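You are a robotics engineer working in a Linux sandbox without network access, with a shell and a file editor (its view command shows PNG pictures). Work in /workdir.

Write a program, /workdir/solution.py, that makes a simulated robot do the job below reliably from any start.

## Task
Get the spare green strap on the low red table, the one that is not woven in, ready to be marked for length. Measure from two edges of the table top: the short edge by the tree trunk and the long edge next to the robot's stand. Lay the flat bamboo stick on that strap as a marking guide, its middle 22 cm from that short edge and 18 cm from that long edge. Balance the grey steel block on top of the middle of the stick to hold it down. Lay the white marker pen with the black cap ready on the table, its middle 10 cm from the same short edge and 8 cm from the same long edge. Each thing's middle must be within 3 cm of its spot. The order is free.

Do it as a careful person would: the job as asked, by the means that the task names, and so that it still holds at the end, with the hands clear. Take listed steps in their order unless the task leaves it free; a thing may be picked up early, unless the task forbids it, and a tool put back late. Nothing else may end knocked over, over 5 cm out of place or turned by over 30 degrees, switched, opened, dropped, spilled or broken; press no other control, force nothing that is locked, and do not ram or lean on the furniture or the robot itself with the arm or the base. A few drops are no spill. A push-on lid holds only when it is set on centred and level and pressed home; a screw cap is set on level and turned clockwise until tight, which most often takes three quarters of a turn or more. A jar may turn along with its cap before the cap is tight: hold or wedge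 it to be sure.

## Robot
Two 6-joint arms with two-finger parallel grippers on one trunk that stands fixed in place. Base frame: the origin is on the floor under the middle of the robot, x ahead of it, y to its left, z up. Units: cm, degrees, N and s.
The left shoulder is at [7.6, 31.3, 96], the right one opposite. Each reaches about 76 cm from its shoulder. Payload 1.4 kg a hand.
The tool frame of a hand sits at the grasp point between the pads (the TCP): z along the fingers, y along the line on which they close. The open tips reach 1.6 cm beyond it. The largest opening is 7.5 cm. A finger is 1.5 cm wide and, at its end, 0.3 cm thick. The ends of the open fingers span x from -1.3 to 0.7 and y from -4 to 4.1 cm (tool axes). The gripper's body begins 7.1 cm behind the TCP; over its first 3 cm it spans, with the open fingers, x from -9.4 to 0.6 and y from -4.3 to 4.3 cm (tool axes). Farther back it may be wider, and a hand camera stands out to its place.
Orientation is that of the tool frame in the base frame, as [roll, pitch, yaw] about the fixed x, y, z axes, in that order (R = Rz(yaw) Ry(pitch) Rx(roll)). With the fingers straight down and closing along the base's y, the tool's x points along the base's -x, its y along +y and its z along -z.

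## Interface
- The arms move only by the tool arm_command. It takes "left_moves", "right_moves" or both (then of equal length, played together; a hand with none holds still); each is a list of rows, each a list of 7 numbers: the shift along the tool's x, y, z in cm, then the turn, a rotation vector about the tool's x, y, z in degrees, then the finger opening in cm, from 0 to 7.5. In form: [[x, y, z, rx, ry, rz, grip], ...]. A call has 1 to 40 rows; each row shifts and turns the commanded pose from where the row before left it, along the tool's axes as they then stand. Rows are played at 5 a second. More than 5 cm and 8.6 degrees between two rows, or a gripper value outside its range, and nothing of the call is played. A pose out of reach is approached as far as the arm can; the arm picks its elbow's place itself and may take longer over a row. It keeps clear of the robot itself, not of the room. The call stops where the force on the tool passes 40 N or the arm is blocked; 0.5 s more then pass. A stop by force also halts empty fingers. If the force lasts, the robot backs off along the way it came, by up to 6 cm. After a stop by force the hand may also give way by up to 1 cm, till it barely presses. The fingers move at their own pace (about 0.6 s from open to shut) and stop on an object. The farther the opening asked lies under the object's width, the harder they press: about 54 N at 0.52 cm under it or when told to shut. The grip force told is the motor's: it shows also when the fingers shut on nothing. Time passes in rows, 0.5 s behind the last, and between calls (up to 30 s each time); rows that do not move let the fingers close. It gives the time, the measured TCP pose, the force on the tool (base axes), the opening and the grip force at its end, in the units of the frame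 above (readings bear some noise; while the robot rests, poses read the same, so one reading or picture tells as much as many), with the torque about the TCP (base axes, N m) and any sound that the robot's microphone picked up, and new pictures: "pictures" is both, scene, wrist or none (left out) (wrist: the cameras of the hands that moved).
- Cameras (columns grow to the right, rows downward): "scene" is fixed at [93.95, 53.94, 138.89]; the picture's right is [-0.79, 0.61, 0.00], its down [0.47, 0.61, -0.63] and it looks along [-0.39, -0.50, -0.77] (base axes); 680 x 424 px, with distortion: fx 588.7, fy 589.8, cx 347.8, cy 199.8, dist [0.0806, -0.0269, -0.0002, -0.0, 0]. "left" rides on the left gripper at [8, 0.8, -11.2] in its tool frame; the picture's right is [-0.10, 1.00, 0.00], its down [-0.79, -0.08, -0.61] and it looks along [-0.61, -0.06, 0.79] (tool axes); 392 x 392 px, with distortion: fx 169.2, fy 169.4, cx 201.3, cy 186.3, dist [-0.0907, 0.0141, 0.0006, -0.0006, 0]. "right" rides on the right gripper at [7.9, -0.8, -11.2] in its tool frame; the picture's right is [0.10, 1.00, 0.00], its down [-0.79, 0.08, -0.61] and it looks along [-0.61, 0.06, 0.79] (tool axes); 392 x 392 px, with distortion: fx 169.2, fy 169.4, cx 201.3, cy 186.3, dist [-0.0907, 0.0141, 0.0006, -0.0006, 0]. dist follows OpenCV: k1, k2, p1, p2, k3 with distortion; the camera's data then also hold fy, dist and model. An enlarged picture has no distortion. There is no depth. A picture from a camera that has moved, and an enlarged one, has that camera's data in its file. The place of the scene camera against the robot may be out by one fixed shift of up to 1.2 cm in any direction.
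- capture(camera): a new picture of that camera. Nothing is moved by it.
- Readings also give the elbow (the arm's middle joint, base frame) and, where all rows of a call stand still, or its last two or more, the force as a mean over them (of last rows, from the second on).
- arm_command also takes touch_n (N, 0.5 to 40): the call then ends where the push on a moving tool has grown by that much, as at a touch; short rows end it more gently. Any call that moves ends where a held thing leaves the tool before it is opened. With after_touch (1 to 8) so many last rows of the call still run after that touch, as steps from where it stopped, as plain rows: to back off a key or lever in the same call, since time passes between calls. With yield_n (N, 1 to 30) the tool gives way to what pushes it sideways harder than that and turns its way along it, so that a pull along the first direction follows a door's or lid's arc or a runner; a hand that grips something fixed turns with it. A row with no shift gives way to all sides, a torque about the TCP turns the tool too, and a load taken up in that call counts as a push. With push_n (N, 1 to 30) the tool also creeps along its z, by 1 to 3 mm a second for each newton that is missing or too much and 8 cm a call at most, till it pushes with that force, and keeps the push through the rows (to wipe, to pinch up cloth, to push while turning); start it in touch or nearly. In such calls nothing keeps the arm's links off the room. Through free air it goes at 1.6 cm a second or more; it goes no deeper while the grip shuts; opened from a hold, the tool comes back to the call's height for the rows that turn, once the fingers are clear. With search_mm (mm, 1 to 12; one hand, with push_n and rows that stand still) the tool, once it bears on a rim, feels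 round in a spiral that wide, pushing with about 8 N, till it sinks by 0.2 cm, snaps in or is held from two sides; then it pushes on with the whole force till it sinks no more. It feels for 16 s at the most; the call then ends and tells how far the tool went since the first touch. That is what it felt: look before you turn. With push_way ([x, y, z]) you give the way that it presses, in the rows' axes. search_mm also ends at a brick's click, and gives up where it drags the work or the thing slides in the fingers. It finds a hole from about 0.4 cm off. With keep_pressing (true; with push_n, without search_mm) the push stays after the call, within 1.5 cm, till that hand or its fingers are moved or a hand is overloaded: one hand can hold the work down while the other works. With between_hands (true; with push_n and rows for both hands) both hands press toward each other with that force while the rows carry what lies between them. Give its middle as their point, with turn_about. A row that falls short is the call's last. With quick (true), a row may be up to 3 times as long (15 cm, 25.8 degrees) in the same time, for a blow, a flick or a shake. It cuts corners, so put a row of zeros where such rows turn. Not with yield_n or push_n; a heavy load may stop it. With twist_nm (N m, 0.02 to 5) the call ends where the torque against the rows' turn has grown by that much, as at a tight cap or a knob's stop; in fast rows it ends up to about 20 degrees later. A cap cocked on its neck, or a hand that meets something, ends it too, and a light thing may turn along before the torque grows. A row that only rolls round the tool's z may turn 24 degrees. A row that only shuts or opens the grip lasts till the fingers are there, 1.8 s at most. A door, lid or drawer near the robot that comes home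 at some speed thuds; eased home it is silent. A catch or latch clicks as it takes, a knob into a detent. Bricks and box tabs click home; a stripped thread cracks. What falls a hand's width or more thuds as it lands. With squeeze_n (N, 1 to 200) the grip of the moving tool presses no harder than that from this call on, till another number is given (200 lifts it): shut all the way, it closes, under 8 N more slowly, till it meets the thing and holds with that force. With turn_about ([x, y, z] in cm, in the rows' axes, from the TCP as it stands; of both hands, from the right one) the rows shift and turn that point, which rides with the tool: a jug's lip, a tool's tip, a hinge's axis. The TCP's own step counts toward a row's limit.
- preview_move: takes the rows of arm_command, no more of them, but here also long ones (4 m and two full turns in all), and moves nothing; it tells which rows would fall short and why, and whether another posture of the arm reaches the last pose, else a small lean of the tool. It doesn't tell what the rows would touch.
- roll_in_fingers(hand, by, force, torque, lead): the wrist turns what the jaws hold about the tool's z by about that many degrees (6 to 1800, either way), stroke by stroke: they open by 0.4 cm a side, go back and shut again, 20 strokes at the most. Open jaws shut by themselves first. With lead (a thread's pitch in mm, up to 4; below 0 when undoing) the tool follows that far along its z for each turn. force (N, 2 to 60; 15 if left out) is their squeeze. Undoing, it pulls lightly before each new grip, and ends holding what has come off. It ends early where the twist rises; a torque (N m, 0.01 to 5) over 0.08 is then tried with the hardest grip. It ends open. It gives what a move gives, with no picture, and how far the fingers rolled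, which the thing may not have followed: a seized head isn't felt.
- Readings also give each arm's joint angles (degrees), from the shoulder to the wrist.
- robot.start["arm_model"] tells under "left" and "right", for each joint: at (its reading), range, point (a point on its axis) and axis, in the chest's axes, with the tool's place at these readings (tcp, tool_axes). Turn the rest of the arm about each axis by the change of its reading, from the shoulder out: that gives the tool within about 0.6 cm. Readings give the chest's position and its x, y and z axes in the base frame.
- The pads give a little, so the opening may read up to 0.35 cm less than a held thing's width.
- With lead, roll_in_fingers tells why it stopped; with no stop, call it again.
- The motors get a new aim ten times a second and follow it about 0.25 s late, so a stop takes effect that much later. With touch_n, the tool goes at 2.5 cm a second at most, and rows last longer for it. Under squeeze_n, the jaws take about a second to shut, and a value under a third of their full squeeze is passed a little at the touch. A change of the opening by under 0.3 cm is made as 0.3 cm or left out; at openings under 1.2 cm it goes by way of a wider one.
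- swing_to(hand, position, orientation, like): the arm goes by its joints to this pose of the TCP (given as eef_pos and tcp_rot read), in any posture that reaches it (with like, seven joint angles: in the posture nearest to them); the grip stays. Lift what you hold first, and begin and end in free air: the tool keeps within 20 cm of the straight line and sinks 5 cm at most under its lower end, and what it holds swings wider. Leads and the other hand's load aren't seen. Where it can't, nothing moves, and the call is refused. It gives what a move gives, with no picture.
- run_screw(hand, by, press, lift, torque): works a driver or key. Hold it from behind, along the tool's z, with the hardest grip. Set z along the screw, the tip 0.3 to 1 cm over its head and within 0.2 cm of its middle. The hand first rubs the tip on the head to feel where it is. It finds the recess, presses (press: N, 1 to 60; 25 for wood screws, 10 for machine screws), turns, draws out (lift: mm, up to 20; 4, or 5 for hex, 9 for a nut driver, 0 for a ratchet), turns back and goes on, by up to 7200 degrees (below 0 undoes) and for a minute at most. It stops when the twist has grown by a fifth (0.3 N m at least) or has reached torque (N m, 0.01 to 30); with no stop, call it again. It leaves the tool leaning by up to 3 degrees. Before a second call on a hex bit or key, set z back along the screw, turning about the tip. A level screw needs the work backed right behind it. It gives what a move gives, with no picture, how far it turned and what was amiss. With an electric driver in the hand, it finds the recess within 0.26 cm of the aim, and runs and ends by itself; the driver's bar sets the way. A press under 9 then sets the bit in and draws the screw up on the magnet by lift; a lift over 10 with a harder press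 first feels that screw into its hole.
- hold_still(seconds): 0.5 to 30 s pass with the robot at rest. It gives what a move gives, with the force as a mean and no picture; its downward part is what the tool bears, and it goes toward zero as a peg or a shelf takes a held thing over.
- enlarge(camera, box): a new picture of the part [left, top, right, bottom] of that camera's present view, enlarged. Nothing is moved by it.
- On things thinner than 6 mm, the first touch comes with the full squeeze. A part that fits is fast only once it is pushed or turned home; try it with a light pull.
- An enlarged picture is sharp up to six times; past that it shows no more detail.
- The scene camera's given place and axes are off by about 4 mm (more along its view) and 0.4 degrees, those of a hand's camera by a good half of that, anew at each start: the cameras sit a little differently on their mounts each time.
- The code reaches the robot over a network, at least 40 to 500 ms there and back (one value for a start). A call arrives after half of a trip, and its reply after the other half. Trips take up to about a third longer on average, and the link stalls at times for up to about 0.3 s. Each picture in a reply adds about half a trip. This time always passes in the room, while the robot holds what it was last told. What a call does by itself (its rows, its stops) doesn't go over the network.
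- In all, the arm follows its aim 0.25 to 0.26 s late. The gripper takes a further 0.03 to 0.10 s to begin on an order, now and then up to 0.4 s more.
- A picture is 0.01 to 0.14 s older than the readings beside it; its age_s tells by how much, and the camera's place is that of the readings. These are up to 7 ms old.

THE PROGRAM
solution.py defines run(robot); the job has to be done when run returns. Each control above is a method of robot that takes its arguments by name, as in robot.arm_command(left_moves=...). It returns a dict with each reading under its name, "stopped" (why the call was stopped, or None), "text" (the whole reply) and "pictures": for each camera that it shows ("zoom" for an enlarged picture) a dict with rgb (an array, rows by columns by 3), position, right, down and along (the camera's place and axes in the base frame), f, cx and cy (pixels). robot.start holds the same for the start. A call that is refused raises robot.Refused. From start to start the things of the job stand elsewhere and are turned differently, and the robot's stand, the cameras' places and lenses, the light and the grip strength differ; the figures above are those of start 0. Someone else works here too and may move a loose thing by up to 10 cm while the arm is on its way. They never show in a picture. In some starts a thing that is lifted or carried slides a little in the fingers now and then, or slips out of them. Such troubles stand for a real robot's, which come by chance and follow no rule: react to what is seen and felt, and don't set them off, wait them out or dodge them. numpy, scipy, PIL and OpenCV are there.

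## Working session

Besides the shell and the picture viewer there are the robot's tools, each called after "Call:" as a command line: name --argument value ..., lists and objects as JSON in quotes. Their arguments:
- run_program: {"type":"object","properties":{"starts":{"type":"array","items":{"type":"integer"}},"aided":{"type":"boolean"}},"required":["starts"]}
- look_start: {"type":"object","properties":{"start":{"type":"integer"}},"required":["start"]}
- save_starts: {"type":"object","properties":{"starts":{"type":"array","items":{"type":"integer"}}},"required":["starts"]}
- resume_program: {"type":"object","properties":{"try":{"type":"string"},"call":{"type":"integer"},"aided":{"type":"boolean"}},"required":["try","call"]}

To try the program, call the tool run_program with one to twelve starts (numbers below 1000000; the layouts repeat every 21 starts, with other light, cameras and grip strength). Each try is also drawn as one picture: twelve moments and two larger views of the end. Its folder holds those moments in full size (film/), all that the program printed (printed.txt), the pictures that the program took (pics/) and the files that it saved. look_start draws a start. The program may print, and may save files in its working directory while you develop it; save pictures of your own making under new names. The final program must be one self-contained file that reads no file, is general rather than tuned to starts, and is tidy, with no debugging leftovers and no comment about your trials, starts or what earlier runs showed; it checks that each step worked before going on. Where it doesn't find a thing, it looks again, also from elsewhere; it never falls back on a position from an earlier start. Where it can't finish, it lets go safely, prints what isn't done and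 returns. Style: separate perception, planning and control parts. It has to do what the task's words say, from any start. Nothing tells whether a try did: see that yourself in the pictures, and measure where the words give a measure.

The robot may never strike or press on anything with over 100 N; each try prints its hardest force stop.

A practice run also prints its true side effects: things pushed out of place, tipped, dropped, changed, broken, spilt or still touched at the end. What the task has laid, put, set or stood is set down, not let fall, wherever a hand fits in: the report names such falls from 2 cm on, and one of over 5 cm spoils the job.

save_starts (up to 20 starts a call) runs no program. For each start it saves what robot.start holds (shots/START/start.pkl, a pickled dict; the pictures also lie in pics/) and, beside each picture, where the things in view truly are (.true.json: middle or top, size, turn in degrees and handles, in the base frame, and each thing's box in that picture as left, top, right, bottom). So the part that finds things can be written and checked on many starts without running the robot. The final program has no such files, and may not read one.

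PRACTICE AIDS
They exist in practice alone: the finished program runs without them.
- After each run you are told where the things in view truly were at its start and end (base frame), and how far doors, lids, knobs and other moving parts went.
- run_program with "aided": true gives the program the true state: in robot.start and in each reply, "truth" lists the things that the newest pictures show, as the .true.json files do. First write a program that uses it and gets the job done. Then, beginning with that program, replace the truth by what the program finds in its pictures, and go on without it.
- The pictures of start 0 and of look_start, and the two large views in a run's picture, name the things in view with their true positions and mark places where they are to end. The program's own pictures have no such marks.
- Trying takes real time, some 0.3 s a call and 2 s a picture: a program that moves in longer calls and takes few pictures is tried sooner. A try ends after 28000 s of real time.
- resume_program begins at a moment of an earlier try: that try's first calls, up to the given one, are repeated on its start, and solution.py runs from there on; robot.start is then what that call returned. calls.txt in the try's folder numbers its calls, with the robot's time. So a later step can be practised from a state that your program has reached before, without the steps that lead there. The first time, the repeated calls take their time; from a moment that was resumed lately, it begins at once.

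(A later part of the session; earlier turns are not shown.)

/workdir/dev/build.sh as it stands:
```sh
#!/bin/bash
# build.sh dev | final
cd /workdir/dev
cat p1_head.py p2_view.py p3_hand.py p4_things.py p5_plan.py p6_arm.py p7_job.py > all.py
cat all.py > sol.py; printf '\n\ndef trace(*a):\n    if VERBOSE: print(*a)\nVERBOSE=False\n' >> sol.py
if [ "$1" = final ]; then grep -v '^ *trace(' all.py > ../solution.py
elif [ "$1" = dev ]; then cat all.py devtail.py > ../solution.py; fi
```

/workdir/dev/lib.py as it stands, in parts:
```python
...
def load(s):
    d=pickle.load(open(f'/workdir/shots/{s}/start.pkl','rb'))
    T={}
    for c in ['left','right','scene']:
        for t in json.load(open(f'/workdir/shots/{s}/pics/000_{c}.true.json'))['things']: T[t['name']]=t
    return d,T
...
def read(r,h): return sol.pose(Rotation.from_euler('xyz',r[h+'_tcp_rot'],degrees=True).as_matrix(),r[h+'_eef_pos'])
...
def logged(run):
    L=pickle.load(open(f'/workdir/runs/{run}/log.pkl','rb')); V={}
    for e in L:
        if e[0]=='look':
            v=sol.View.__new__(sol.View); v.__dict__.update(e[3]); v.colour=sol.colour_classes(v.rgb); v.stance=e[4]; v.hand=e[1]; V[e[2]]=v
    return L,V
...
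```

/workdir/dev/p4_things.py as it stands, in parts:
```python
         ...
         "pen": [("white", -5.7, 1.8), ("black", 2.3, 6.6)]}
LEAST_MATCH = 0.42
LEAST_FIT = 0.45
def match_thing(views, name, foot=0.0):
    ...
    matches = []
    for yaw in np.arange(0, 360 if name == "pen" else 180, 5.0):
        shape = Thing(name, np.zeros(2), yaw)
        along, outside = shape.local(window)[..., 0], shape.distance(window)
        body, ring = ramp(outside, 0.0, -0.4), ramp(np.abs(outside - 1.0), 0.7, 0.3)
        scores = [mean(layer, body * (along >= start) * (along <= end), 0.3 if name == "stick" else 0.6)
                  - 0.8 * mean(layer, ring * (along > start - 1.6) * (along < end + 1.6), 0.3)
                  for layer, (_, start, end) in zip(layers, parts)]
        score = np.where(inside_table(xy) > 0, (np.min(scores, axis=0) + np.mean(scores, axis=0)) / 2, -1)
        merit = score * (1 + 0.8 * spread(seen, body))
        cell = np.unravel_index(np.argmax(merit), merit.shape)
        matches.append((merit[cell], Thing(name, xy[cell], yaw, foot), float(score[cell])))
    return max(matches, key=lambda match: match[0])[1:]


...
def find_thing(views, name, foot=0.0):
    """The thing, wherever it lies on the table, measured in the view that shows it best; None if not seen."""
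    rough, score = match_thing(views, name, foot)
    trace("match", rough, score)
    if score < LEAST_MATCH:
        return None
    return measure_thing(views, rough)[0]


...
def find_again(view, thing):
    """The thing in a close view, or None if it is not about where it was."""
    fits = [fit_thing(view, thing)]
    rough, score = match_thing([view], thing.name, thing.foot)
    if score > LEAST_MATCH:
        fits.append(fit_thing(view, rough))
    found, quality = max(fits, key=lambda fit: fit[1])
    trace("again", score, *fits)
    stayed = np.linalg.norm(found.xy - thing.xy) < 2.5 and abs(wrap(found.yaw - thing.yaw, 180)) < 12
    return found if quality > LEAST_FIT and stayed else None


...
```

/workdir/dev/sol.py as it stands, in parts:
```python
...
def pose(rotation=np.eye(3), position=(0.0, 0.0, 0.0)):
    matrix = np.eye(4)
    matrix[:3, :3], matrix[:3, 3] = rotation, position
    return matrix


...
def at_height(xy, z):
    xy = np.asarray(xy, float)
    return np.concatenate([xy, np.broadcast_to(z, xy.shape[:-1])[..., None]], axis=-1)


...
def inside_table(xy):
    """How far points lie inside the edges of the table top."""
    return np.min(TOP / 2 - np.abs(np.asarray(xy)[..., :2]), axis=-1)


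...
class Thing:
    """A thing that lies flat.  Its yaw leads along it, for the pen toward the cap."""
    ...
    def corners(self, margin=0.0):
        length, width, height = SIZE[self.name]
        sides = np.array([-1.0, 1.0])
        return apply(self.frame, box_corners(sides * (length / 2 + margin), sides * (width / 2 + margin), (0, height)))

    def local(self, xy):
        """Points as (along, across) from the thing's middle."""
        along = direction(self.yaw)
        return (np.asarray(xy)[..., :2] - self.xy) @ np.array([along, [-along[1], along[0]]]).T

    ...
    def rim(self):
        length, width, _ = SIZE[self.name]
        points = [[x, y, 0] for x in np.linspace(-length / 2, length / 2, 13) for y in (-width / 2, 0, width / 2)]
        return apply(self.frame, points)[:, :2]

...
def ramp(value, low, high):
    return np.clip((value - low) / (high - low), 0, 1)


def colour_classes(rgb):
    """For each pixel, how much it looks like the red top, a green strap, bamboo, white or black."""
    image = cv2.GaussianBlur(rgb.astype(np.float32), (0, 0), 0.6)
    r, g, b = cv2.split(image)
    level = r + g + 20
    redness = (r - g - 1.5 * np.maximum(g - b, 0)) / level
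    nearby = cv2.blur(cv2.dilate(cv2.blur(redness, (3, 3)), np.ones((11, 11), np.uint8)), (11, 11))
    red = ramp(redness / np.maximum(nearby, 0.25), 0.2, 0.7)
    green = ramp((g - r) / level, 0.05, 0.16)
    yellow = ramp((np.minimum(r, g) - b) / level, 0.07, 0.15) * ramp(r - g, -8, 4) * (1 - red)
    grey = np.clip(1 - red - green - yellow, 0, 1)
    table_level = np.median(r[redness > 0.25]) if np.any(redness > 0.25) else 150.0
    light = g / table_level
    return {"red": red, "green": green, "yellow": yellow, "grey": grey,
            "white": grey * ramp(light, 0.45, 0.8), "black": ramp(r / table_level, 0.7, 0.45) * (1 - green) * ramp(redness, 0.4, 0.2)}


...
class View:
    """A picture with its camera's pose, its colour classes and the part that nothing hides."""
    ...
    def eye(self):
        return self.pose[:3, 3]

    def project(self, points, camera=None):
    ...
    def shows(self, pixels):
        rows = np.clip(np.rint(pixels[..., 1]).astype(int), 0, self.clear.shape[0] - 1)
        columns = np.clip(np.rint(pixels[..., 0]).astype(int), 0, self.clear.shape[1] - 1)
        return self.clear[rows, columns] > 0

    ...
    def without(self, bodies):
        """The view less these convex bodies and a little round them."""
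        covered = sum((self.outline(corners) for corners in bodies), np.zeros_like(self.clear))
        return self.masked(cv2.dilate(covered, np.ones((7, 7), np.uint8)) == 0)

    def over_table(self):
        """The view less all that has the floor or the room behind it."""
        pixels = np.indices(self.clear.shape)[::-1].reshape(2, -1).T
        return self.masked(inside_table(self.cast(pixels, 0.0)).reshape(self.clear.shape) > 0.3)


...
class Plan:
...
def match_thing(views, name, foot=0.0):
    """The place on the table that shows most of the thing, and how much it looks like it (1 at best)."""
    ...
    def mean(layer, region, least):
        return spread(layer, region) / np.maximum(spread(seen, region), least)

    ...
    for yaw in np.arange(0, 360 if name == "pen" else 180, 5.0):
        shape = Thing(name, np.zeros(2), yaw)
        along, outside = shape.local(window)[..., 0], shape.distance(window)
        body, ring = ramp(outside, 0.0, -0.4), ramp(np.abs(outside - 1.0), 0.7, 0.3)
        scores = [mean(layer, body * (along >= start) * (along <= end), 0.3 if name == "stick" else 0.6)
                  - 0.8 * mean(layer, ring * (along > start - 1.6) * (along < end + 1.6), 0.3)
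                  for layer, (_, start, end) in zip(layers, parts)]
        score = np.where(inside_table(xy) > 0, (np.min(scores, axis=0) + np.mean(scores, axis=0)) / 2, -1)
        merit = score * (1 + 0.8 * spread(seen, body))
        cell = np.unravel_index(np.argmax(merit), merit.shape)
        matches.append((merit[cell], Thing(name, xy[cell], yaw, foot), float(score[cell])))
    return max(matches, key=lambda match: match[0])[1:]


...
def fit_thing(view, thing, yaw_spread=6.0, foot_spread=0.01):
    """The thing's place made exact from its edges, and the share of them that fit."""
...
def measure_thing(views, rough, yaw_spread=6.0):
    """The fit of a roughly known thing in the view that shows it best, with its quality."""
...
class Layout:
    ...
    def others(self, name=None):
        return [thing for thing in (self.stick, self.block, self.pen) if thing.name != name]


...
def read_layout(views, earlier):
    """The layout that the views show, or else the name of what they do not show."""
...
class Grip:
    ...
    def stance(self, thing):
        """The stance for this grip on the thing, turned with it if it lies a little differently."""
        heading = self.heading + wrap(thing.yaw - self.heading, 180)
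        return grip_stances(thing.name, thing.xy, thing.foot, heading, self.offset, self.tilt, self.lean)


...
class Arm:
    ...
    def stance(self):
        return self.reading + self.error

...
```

```bash
cd /workdir/dev; cat > t_ramp.py <<'E'
from lib import *
from sol import *
import sys, inspect
lo,hi=map(float,sys.argv[1:3])
src=inspect.getsource(sol.colour_classes); import re
src=re.sub(r'/ level, 0\.\d+, 0\.\d+\) \* ramp\(r - g', f'/ level, {lo}, {hi}) * ramp(r - g', src); exec(src,vars(sol))
R=pickle.load(open('reg.pkl','rb')); res={k:[] for k in ('stick','block','pen')}
for (s,h),e in R.items():
    v=View.__new__(View); v.__dict__.update(e); v.colour=sol.colour_classes(v.rgb); v=v.over_table()
    for k in e['th']:
        t=Thing(**e['th'][k]); P=at_height(t.rim(),t.top)
        vis=(v.shows(v.project(P))&((P-v.eye)@v.pose[:3,2]>1)).mean()
        if vis<0.7 or np.linalg.norm(v.eye[:2]-t.xy)>32: continue
        m,sc=match_thing([v],k); ok=np.linalg.norm(m.xy-t.xy)<3
        f,q=fit_thing(v,m); m2,sc2=match_thing([v.without([t.corners(1.0)])],k)
        res[k].append((s,h,ok,sc,sc2,q,*t.local(f.xy)))
for k,r in res.items():
    a=np.array([x[2:] for x in r],float)
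    print(lo,hi,k,len(r),'ok',a[:,0].sum(),'score low',np.sort(a[:,1])[:5],'false high',np.sort(a[:,2])[-4:],'q low',np.sort(a[:,3])[:4],'err',np.median(np.abs(a[:,4:]),0),[(x[0],x[1]) for x in r if not x[2] or x[3]<.5])
E
(python t_ramp.py 0.07 0.15 & python t_ramp.py 0.045 0.095; wait; python t_ramp.py 0.04 0.08 & python t_ramp.py 0.05 0.11; wait)
```

```text
0.045 0.095 stick 16 ok 16.0 score low [0.78 0.84 0.85 0.87 0.88] false high [0.24 0.24 0.24 0.25] q low [0.97 1.   1.   1.  ] err [0.24 0.08] []
0.045 0.095 block 57 ok 57.0 score low [0.91 0.91 0.92 0.92 0.93] false high [0.75 0.76 0.77 0.87] q low [0.93 0.93 0.93 0.95] err [0.15 0.2 ] []
0.045 0.095 pen 34 ok 34.0 score low [0.62 0.67 0.67 0.69 0.71] false high [0.5  0.55 0.56 0.56] q low [0.79 0.79 0.82 0.82] err [0.34 0.23] []
0.07 0.15 stick 16 ok 16.0 score low [0.31 0.32 0.35 0.4  0.52] false high [0.09 0.1  0.1  0.1 ] q low [0.53 0.6  0.66 0.92] err [0.19 0.07] [(9, 'right'), (24, 'right'), (26, 'left'), (30, 'left')]
0.07 0.15 block 57 ok 57.0 score low [0.91 0.91 0.91 0.91 0.92] false high [0.75 0.75 0.76 0.87] q low [0.93 0.93 0.95 0.95] err [0.15 0.2 ] []
0.07 0.15 pen 34 ok 34.0 score low [0.62 0.67 0.67 0.69 0.71] false high [0.55 0.56 0.56 0.58] q low [0.76 0.77 0.79 0.8 ] err [0.32 0.23] []
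0.05 0.11 stick 16 ok 16.0 score low [0.71 0.72 0.75 0.77 0.8 ] false high [0.19 0.19 0.2  0.22] q low [0.98 1.   1.   1.  ] err [0.21 0.08] []
0.05 0.11 block 57 ok 57.0 score low [0.91 0.91 0.91 0.92 0.93] false high [0.75 0.76 0.77 0.87] q low [0.93 0.93 0.95 0.95] err [0.15 0.2 ] []
0.05 0.11 pen 34 ok 34.0 score low [0.62 0.67 0.67 0.69 0.71] false high [0.5  0.55 0.56 0.56] q low [0.79 0.79 0.81 0.82] err [0.34 0.23] []
0.04 0.08 stick 16 ok 16.0 score low [0.79 0.9  0.9  0.9  0.91] false high [0.25 0.27 0.28 0.34] q low [0.95 1.   1.   1.  ] err [0.24 0.08] []
0.04 0.08 block 57 ok 57.0 score low [0.89 0.91 0.92 0.92 0.92] false high [0.75 0.76 0.77 0.87] q low [0.9  0.93 0.94 0.95] err [0.15 0.2 ] []
0.04 0.08 pen 34 ok 34.0 score low [0.62 0.67 0.67 0.69 0.7 ] false high [0.5  0.55 0.56 0.56] q low [0.79 0.8  0.82 0.84] err [0.34 0.23] []
```

```bash
cd /workdir/dev; sed -i 's|/ level, 0.07, 0.15) \* ramp|/ level, 0.045, 0.095) * ramp|' p2_view.py; sed -i 's/score \* (1 + 0.8 \* spread(seen, body))/score * (1 + 0.4 * spread(seen, body))/' p4_things.py; ./build.sh dev; cat > t_surv.py <<'E'
from lib import *
from sol import *
import sys
for run in sys.argv[1:]:
    L,V=logged(run); surv=[k for k in V if V[k].stance[2]>21]; lay=None
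    for a,b in list(zip(surv[::2],surv[1::2]))[::2]:
        views=[V[a].over_table(),V[b].over_table()]; lay=read_layout(views,lay)
        if isinstance(lay,str): print(run,a,'MISSING',lay); lay=None; continue
        o=[]
        for t in lay.others():
            vs=views if t.name=='block' else [v.without([lay.block.corners(.2)]) for v in views]
            m,sc=match_thing(vs,t.name); q=measure_thing(vs,m)[1]
            vs=[v.without([t.corners(1.)]) for v in vs]; m2,sc2=match_thing(vs,t.name); q2=measure_thing(vs,m2)[1]
            o.append(f"{t.name[0]}({t.xy[0]:.1f},{t.xy[1]:.1f}) {sc:.2f}/{q:.2f} d{np.linalg.norm(m.xy-t.xy):.1f} F({m2.xy[0]:.0f},{m2.xy[1]:.0f}) {sc2:.2f}/{q2:.2f}")
        print(run[4:],a,' | '.join(o))
E
(python t_surv.py 009_start13 008_start0 009_start1 > /tmp/s1.txt & python t_surv.py 009_start14 009_start4 008_start2 > /tmp/s2.txt; wait); cat /tmp/s1.txt /tmp/s2.txt
```

```text
start13 1 s(-14.0,28.7) 0.72/0.99 d0.2 F(10,-31) 0.26/0.54 | b(-10.0,13.1) 0.93/1.00 d0.2 F(-0,-23) 0.61/0.70 | p(0.8,-22.9) 0.85/0.86 d0.5 F(14,-25) 0.25/0.84
start13 12 s(-14.0,28.7) 0.74/0.99 d0.2 F(10,-31) 0.26/0.70 | b(-5.3,-0.3) 0.98/1.00 d0.1 F(-0,-23) 0.63/0.82 | p(1.0,-23.3) 0.85/0.86 d0.6 F(14,-24) 0.25/0.91
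start13 18 s(-13.9,28.7) 0.60/0.93 d0.5 F(10,-31) 0.25/0.75 | b(-5.3,-0.4) 0.97/1.00 d0.2 F(-0,-23) 0.61/0.84 | p(1.0,-23.3) 0.84/0.88 d0.6 F(4,5) 0.23/0.97
start13 26 s(-14.0,28.7) 0.75/0.99 d0.2 F(11,-30) 0.27/0.84 | b(-5.0,-0.6) 0.98/1.00 d0.2 F(-0,-23) 0.63/0.62 | p(0.8,-23.1) 0.86/0.82 d0.4 F(14,-24) 0.24/0.97
start13 36 s(-5.0,9.3) 0.75/0.92 d0.5 F(17,-31) 0.33/0.67 | b(-5.4,-0.6) 0.98/1.00 d0.3 F(-0,-23) 0.61/0.82 | p(0.9,-22.9) 0.87/0.87 d0.7 F(14,-23) 0.23/0.83
start13 48 s(-5.0,9.5) 0.45/0.53 d3.0 F(10,-31) 0.27/0.66 | b(-4.8,10.1) 0.76/0.94 d0.1 F(6,-21) 0.56/0.70 | p(-13.4,19.5) 0.87/0.99 d0.3 F(14,-23) 0.24/0.93
start13 60 s(-3.8,8.3) 0.84/1.00 d0.3 F(10,-31) 0.27/0.66 | b(-0.4,-0.4) 0.87/0.91 d0.5 F(6,-21) 0.56/0.72 | p(-13.4,19.5) 0.87/0.99 d0.3 F(14,-24) 0.22/1.00
start0 1 s(8.6,25.8) 0.92/1.00 d0.2 F(18,-31) 0.36/0.65 | b(-8.1,15.6) 0.93/0.98 d0.3 F(6,-21) 0.57/0.72 | p(-17.3,-20.4) 0.89/0.97 d0.4 F(14,-24) 0.27/0.99
start0 13 s(-4.1,10.0) 0.93/0.96 d0.3 F(11,-31) 0.32/0.65 | b(-16.2,20.2) 0.99/1.00 d0.2 F(6,-21) 0.56/0.63 | p(-17.3,-20.5) 0.88/0.98 d0.2 F(14,-23) 0.24/0.82
start0 25 s(-4.3,10.0) 0.49/0.63 d3.3 F(10,4) 0.21/0.95 | b(-3.9,9.8) 0.85/0.93 d0.8 F(-14,22) 0.54/0.73 | p(-13.7,21.8) 0.80/0.87 d0.3 F(4,3) 0.23/0.88
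start1 1 s(9.7,27.0) 0.89/0.89 d0.7 F(18,-31) 0.37/0.70 | b(-5.8,15.2) 0.94/0.99 d0.2 F(6,-21) 0.57/0.67 | p(-17.6,-19.1) 0.82/0.98 d0.0 F(10,3) 0.28/0.94
start1 13 s(-5.9,9.4) 0.90/0.92 d0.3 F(18,-31) 0.47/0.69 | b(-16.4,18.0) 1.00/1.00 d0.1 F(6,-21) 0.55/0.85 | p(-17.6,-19.3) 0.86/0.99 d0.2 F(4,9) 0.24/0.72
start1 25 s(-3.7,9.8) 0.49/0.61 d3.3 F(18,-31) 0.33/0.61 | b(-3.6,10.1) 0.80/0.87 d0.4 F(6,-21) 0.55/0.81 | p(-17.7,-19.4) 0.82/0.99 d0.1 F(-5,-9) 0.24/0.84
start14 1 s(7.4,26.3) 0.96/0.99 d0.3 F(10,-31) 0.21/0.49 | b(-7.9,12.2) 0.96/0.99 d0.3 F(7,-21) 0.56/0.84 | p(-1.3,-26.2) 0.80/1.00 d0.4 F(13,-19) 0.25/0.88
start14 13 s(-4.6,9.0) 0.91/0.78 d0.6 F(17,-31) 0.32/0.75 | b(-13.6,20.3) 0.99/1.00 d0.2 F(-2,-25) 0.58/0.89 | p(-1.2,-26.2) 0.80/0.98 d0.5 F(13,-18) 0.25/0.77
start14 23 s(-2.8,8.3) 0.94/0.95 d0.2 F(20,-10) 0.24/0.68 | b(-10.1,12.0) 0.99/1.00 d0.1 F(-2,-25) 0.58/0.88 | p(-1.3,-26.3) 0.79/1.00 d0.5 F(13,-21) 0.26/0.86
start14 35 s(-2.6,8.7) 0.37/0.39 d3.7 F(20,-10) 0.23/0.74 | b(-2.7,8.8) 0.85/0.89 d0.3 F(6,-21) 0.55/0.62 | p(-13.5,22.1) 0.87/1.00 d0.1 F(-5,-9) 0.25/0.83
start4 1 s(-8.1,27.3) 0.95/1.00 d0.3 F(4,-31) 0.33/0.40 | b(-18.8,14.4) 0.99/1.00 d0.1 F(6,-21) 0.58/0.73 | p(-14.5,-24.2) 0.86/0.99 d0.1 F(14,-25) 0.24/0.79
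start4 11 s(-4.0,9.0) 0.91/0.95 d0.3 F(12,-31) 0.28/0.82 | b(-18.7,14.5) 0.99/1.00 d0.1 F(6,-21) 0.57/0.73 | p(-14.4,-24.2) 0.86/1.00 d0.1 F(4,5) 0.22/0.89
start4 23 s(-3.9,9.6) 0.38/0.62 d3.7 F(18,-31) 0.31/0.42 | b(-3.8,9.4) 0.76/0.87 d0.2 F(6,-21) 0.56/0.67 | p(-14.5,-24.4) 0.86/1.00 d0.3 F(5,3) 0.23/0.77
start2 1 s(-2.6,23.8) 0.91/1.00 d0.2 F(11,-31) 0.19/0.54 | b(-16.5,25.4) 0.99/0.99 d0.2 F(7,-21) 0.54/0.84 | p(-12.5,-18.4) 0.90/0.79 d0.3 F(14,-24) 0.33/0.86
start2 13 s(-3.4,9.9) 0.95/0.94 d0.3 F(10,-31) 0.27/0.60 | b(-16.6,25.5) 0.99/1.00 d0.3 F(7,-21) 0.52/0.71 | p(-12.4,-18.4) 0.87/0.79 d0.4 F(14,-24) 0.30/0.85
start2 25 s(-4.0,9.8) 0.62/0.63 d2.4 F(10,-21) 0.15/0.61 | b(-2.9,10.3) 0.85/0.94 d0.6 F(-14,22) 0.52/0.80 | p(-14.1,21.7) 0.78/0.97 d0.3 F(13,-19) 0.24/0.85
```

```bash
cd /workdir/dev; python - <<'E'
def sub(f,a,b):
    s=open(f).read(); assert s.count(a)==1,(f,a,s.count(a)); open(f,'w').write(s.replace(a,b))
sub('p4_things.py','LEAST_MATCH = 0.42','LEAST_MATCH = {"stick": 0.42, "block": 0.64, "pen": 0.45}')
sub('p4_things.py','score < LEAST_MATCH:','score < LEAST_MATCH[name]:')
sub('p4_things.py','score > LEAST_MATCH:','score > LEAST_MATCH[thing.name]:')
sub('p4_things.py','inside_table(xy) > 0,','inside_table(xy) > 1.0,')
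E
./build.sh dev; cat summ.py
```

```text
import pickle, json, numpy as np, cv2, sys
for s in range(40):
    d=pickle.load(open(f'shots/{s}/start.pkl','rb'))
    T={}
    for c in ['left','right','scene']:
        for t in json.load(open(f'shots/{s}/pics/000_{c}.true.json'))['things']: T[t['name']]=t
    tt=T['red table top']
    print(s,'table',tt['top'],tt['size'],tt['yaw'],'chest',d['chest position'], 'cam',d['pictures']['scene']['position'], d['pictures']['scene']['f'],d['pictures']['scene']['rgb'].shape)
    for n in ['bamboo packing stick','steel weight','marker pen']:
        t=T.get(n); print('    ',n,t and (t['centre'],t['size'],t['yaw'],t['tilt']))
    t=T['spare strap on the red table']; print('     spare',t['centre'],t['corners'])
    print('     L',d['left_eef_pos'],'R',d['right_eef_pos'], [n for n in T if 'strap' not in n and n not in ['bamboo packing stick','steel weight','marker pen','red table top','low table']])
```

Call:
run_program --starts '[13,14,25]' --aided true

```text
start 13: the program ran to its end; ended at 346 s after 228 calls; force stops 0; side effects: none; picture: runs/010_start13/film.png
truly, at the start (base frame, cm): bamboo packing stick middle [42.0, 14.4, 52.3], turned 180.0 degrees; red table top top [55.0, -15.0, 52.0], turned 88.0 degrees; steel weight middle [45.7, -1.3, 53.3], turned 90.0 degrees; marker pen middle [55.6, -38.2, 52.9], turned 90.0 degrees; spare strap on the red table middle [49.5, -5.3, 52.1], its own corners [[36.2, -10.7, 52.0], [60.9, -2.4, 52.1], [73.4, 4.6, 52.3], [24.5, -11.7, 52.4]], 100% lying open; second long strap on the red table middle [58.7, -25.8, 52.1], its own corners [[34.4, -30.6, 52.1], [83.4, -24.1, 52.3], [78.7, -22.9, 52.1], [50.7, -25.5, 52.1]], 100% lying open; fourth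 long strap on the red table middle [61.1, -21.6, 52.1], its own corners [[37.5, -23.4, 52.1], [84.8, -21.4, 51.9], [84.8, -19.9, 51.9], [37.4, -21.9, 52.1]], 100% lying open; far cross strap on the red table middle [61.8, -28.8, 52.2], its own corners [[63.4, -41.5, 52.0], [62.4, -18.7, 52.2], [59.2, -2.0, 52.2], [60.7, -55.6, 52.7]], 100% lying open; low table middle [55.0, -15.0, 26.0], turned 88.0 degrees; first long strap on the red table middle [62.6, -27.0, 52.1], its own corners [[39.7, -30.3, 52.0], [85.7, -25.3, 51.5], [85.6, -23.8, 51.5], [39.5, -28.8, 52.0]], 100% lying open; third long strap on the red table middle [64.2, -23.4, 52.6], its own corners [[42.4, -25.6, 52.7], [86.2, -23.8, 52.8], [76.5, -22.0, 52.8], [49.3, -23.3, 52.7]], 100% lying open; middle cross strap on the red table middle [64.8, -25.7, 52.1], its own corners [[65.9, -45.3, 52.1], [64.8, -6.1, 52.3], [63.4, -6.1, 52.3], [64.4, -45.3, 52.1]], 100% lying open; near cross strap on the red table middle [68.0, -22.9, 52.3], its own corners [[70.5, -41.7, 52.1], [67.1, -3.3, 52.2], [64.2, 3.2, 54.1], [69.1, -49.5, 52.9]], 100% lying open
truly, at the end (base frame, cm): bamboo packing stick middle [51.1, -5.2, 52.4], turned -162.0 degrees; red table top top [55.0, -15.0, 52.0], turned 88.0 degrees; steel weight middle [51.2, -4.9, 54.0], turned 18.0 degrees; marker pen middle [41.9, 6.8, 52.9], turned 58.0 degrees; spare strap on the red table middle [50.0, -5.0, 52.1], its own corners [[36.8, -10.5, 52.0], [61.4, -2.1, 52.0], [73.9, 5.0, 52.3], [25.0, -11.5, 52.4]], 100% lying open; second long strap on the red table middle [58.7, -25.8, 52.1], its own corners [[34.5, -30.3, 52.1], [83.4, -24.3, 52.2], [78.8, -23.1, 52.1], [50.8, -25.4, 52.1]], 100% lying open; far cross strap on the red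 table middle [61.9, -28.8, 52.2], its own corners [[63.3, -41.5, 52.0], [62.6, -18.7, 52.2], [59.7, -2.0, 52.1], [60.4, -55.5, 52.7]], 100% lying open; first long strap on the red table middle [62.7, -26.9, 52.1], its own corners [[39.8, -30.0, 52.0], [85.8, -25.5, 51.5], [85.7, -24.0, 51.5], [39.6, -28.5, 52.0]], 100% lying open; fourth long strap on the red table middle [61.2, -21.5, 52.1], its own corners [[37.6, -23.2, 52.1], [84.9, -21.5, 51.9], [84.9, -20.0, 51.9], [37.6, -21.7, 52.1]], 100% lying open; third long strap on the red table middle [64.3, -23.4, 52.6], its own corners [[42.5, -25.4, 52.7], [86.3, -24.0, 52.8], [76.6, -22.1, 52.8], [49.4, -23.2, 52.6]], 100% lying open; middle cross strap on the red table middle [64.9, -25.7, 52.1], its own corners [[65.8, -45.3, 52.1], [65.1, -6.1, 52.3], [63.6, -6.1, 52.3], [64.3, -45.3, 52.1]], 100% lying open; low table middle [55.0, -15.0, 26.0], turned 88.0 degrees; near cross strap on the red table middle [68.1, -22.9, 52.3], its own corners [[70.4, -41.7, 52.1], [67.4, -3.3, 52.2], [64.6, 3.2, 54.1], [68.9, -49.5, 52.9]], 100% lying open
Done: the stick lies on the spare strap, the block is balanced on it and the pen lies ready.

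start 14: the program ran to its end; ended at 360 s after 258 calls; force stops 0; side effects: none; picture: runs/010_start14/film.png
truly, at the start (base frame, cm): bamboo packing stick middle [68.1, 16.4, 52.3], turned 180.0 degrees; red table top top [60.0, -10.0, 52.0], turned 88.0 degrees; steel weight middle [52.8, 2.8, 53.3], turned 90.0 degrees; marker pen middle [58.2, -36.1, 52.9], turned 90.0 degrees; spare strap on the red table middle [54.5, -0.3, 52.1], its own corners [[41.2, -5.7, 52.0], [65.9, 2.6, 52.1], [78.4, 9.6, 52.3], [29.5, -6.7, 52.4]], 100% lying open; second long strap on the red table middle [63.7, -20.8, 52.1], its own corners [[39.4, -25.6, 52.1], [88.4, -19.1, 52.3], [83.7, -17.9, 52.1], [55.7, -20.5, 52.1]], 100% lying open; low table middle [60.0, -10.0, 26.0], turned 88.0 degrees; fourth long strap on the red table middle [66.1, -16.6, 52.1], its own corners [[42.5, -18.4, 52.1], [89.8, -16.4, 51.9], [89.8, -14.9, 51.9], [42.4, -16.9, 52.1]], 100% lying open; far cross strap on the red table middle [66.8, -23.8, 52.2], its own corners [[68.4, -36.5, 52.0], [67.4, -13.7, 52.2], [64.2, 3.0, 52.2], [65.7, -50.6, 52.7]], 100% lying open; first long strap on the red table middle [67.6, -22.0, 52.1], its own corners [[44.7, -25.3, 52.0], [90.7, -20.3, 51.5], [90.6, -18.8, 51.5], [44.5, -23.8, 52.0]], 100% lying open; third long strap on the red table middle [69.2, -18.4, 52.6], its own corners [[47.4, -20.6, 52.7], [91.2, -18.8, 52.8], [81.5, -17.0, 52.8], [54.3, -18.3, 52.7]], 100% lying open; middle cross strap on the red table middle [69.8, -20.7, 52.1], its own corners [[70.9, -40.3, 52.1], [69.8, -1.1, 52.3], [68.4, -1.1, 52.3], [69.4, -40.3, 52.1]], 100% lying open; near cross strap on the red table middle [73.0, -17.9, 52.3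], its own corners [[75.5, -36.7, 52.1], [72.1, 1.7, 52.2], [69.2, 8.2, 54.1], [74.1, -44.5, 52.9]], 100% lying open
truly, at the end (base frame, cm): bamboo packing stick middle [57.1, -1.3, 52.4], turned -156.0 degrees; red table top top [60.0, -10.0, 52.0], turned 88.0 degrees; steel weight middle [58.0, -1.4, 54.0], turned -157.0 degrees; marker pen middle [46.7, 12.6, 52.8], turned -122.0 degrees; spare strap on the red table middle [55.1, -2.0, 52.1], its own corners [[42.4, -8.9, 52.0], [66.1, 2.0, 52.0], [77.8, 10.3, 52.3], [30.8, -11.0, 52.4]], 100% lying open; second long strap on the red table middle [63.7, -21.3, 52.1], its own corners [[39.4, -25.5, 52.1], [88.4, -20.2, 52.2], [83.8, -18.9, 52.1], [55.7, -20.8, 52.1]], 100% lying open; far cross strap on the red table middle [66.8, -24.3, 52.2], its own corners [[68.1, -37.0, 52.0], [67.6, -14.2, 52.2], [64.8, 2.5, 52.1], [65.1, -51.1, 52.7]], 100% lying open; fourth long strap on the red table middle [66.3, -17.1, 52.1], its own corners [[42.6, -18.4, 52.1], [90.0, -17.5, 51.9], [90.0, -16.0, 51.9], [42.6, -16.9, 52.1]], 100% lying open; first long strap on the red table middle [67.7, -22.5, 52.1], its own corners [[44.7, -25.2, 52.0], [90.8, -21.5, 51.4], [90.7, -20.0, 51.4], [44.5, -23.8, 52.0]], 100% lying open; low table middle [60.0, -10.0, 26.0], turned 88.0 degrees; third long strap on the red table middle [69.3, -19.0, 52.6], its own corners [[47.5, -20.6, 52.7], [91.3, -20.0, 52.8], [81.7, -17.9, 52.8], [54.4, -18.6, 52.6]], 100% lying open; middle cross strap on the red table middle [69.9, -21.3, 52.2], its own corners [[70.5, -41.0, 52.1], [70.4, -1.7, 52.3], [68.9, -1.7, 52.3], [69.0, -40.9, 52.1]], 100% lying open; near cross strap on the red table middle [73.1, -18.6, 52.3], its own corners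 [[75.2, -37.4, 52.1], [72.6, 1.0, 52.2], [70.0, 7.6, 54.1], [73.6, -45.2, 52.9]], 100% lying open
Looking again: the load has slipped out of the fingers
Done: the stick lies on the spare strap, the block is balanced on it and the pen lies ready.

start 25: the program ran to its end; ended at 561 s after 344 calls; force stops 0; side effects: none; picture: runs/010_start25/film.png
truly, at the start (base frame, cm): bamboo packing stick middle [52.9, 12.8, 52.3], turned 180.0 degrees; red table top top [60.0, -15.0, 52.0], turned 88.0 degrees; steel weight middle [42.0, 0.4, 53.2], turned 90.0 degrees; marker pen middle [45.2, -38.7, 52.9], turned 90.0 degrees; spare strap on the red table middle [54.5, -5.3, 52.1], its own corners [[41.2, -10.7, 52.0], [65.9, -2.4, 52.0], [78.4, 4.6, 52.3], [29.5, -11.7, 52.4]], 100% lying open; low table middle [60.0, -15.0, 26.0], turned 88.0 degrees; second long strap on the red table middle [63.7, -25.8, 52.1], its own corners [[39.4, -30.6, 52.1], [88.4, -24.1, 52.3], [83.7, -22.9, 52.1], [55.7, -25.5, 52.1]], 100% lying open; fourth long strap on the red table middle [66.1, -21.6, 52.1], its own corners [[42.5, -23.4, 52.1], [89.8, -21.4, 51.9], [89.8, -19.9, 51.9], [42.4, -21.9, 52.1]], 100% lying open; far cross strap on the red table middle [66.8, -28.8, 52.2], its own corners [[68.4, -41.5, 52.0], [67.4, -18.7, 52.2], [64.2, -2.0, 52.2], [65.7, -55.6, 52.7]], 100% lying open; first long strap on the red table middle [67.6, -27.0, 52.1], its own corners [[44.7, -30.3, 52.0], [90.7, -25.3, 51.5], [90.6, -23.8, 51.5], [44.5, -28.8, 52.0]], 100% lying open; third long strap on the red table middle [69.2, -23.4, 52.6], its own corners [[47.4, -25.6, 52.7], [91.2, -23.8, 52.8], [81.5, -22.0, 52.8], [54.3, -23.3, 52.7]], 100% lying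 open; middle cross strap on the red table middle [69.8, -25.7, 52.1], its own corners [[70.9, -45.3, 52.1], [69.8, -6.1, 52.3], [68.4, -6.1, 52.3], [69.4, -45.3, 52.1]], 100% lying open; near cross strap on the red table middle [73.0, -22.9, 52.3], its own corners [[75.5, -41.7, 52.1], [72.1, -3.3, 52.2], [69.2, 3.2, 54.1], [74.1, -49.5, 52.9]], 100% lying open
truly, at the end (base frame, cm): bamboo packing stick middle [56.8, -4.8, 52.4], turned 24.0 degrees; red table top top [60.0, -15.0, 52.0], turned 88.0 degrees; steel weight middle [57.7, -4.8, 54.0], turned 23.0 degrees; marker pen middle [47.0, 7.2, 52.9], turned -122.0 degrees; spare strap on the red table middle [54.1, -5.8, 52.1], its own corners [[41.4, -12.4, 52.0], [65.2, -2.0, 52.0], [77.1, 6.1, 52.3], [29.8, -14.4, 52.4]], 100% lying open; second long strap on the red table middle [63.7, -26.1, 52.1], its own corners [[39.5, -31.0, 52.1], [88.4, -24.2, 52.2], [83.7, -23.1, 52.1], [55.7, -25.8, 52.1]], 100% lying open; far cross strap on the red table middle [66.9, -29.0, 52.2], its own corners [[68.5, -41.7, 52.0], [67.4, -18.9, 52.2], [64.1, -2.3, 52.1], [65.9, -55.8, 52.7]], 100% lying open; fourth long strap on the red table middle [66.1, -21.8, 52.1], its own corners [[42.5, -23.8, 52.1], [89.8, -21.5, 51.9], [89.8, -20.0, 51.9], [42.5, -22.3, 52.1]], 100% lying open; first long strap on the red table middle [67.7, -27.2, 52.1], its own corners [[44.8, -30.6, 52.0], [90.7, -25.4, 51.5], [90.6, -23.9, 51.5], [44.6, -29.1, 52.0]], 100% lying open; low table middle [60.0, -15.0, 26.0], turned 88.0 degrees; third long strap on the red table middle [69.3, -23.6, 52.6], its own corners [[47.4, -25.9, 52.7], [91.2, -23.9, 52.8], [81.5, -22.2, 52.8], [54.3, -23.6, 52.6]], 100% lying open; middle cross strap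 on the red table middle [69.8, -25.9, 52.1], its own corners [[71.0, -45.5, 52.1], [69.8, -6.3, 52.3], [68.3, -6.3, 52.3], [69.5, -45.5, 52.1]], 100% lying open; near cross strap on the red table middle [73.0, -23.1, 52.3], its own corners [[75.6, -41.8, 52.1], [72.0, -3.5, 52.2], [69.1, 3.0, 54.1], [74.3, -49.7, 52.9]], 100% lying open
Looking again: the fingers did not get down beside the stick
Done: the stick lies on the spare strap, the block is balanced on it and the pen lies ready.
```

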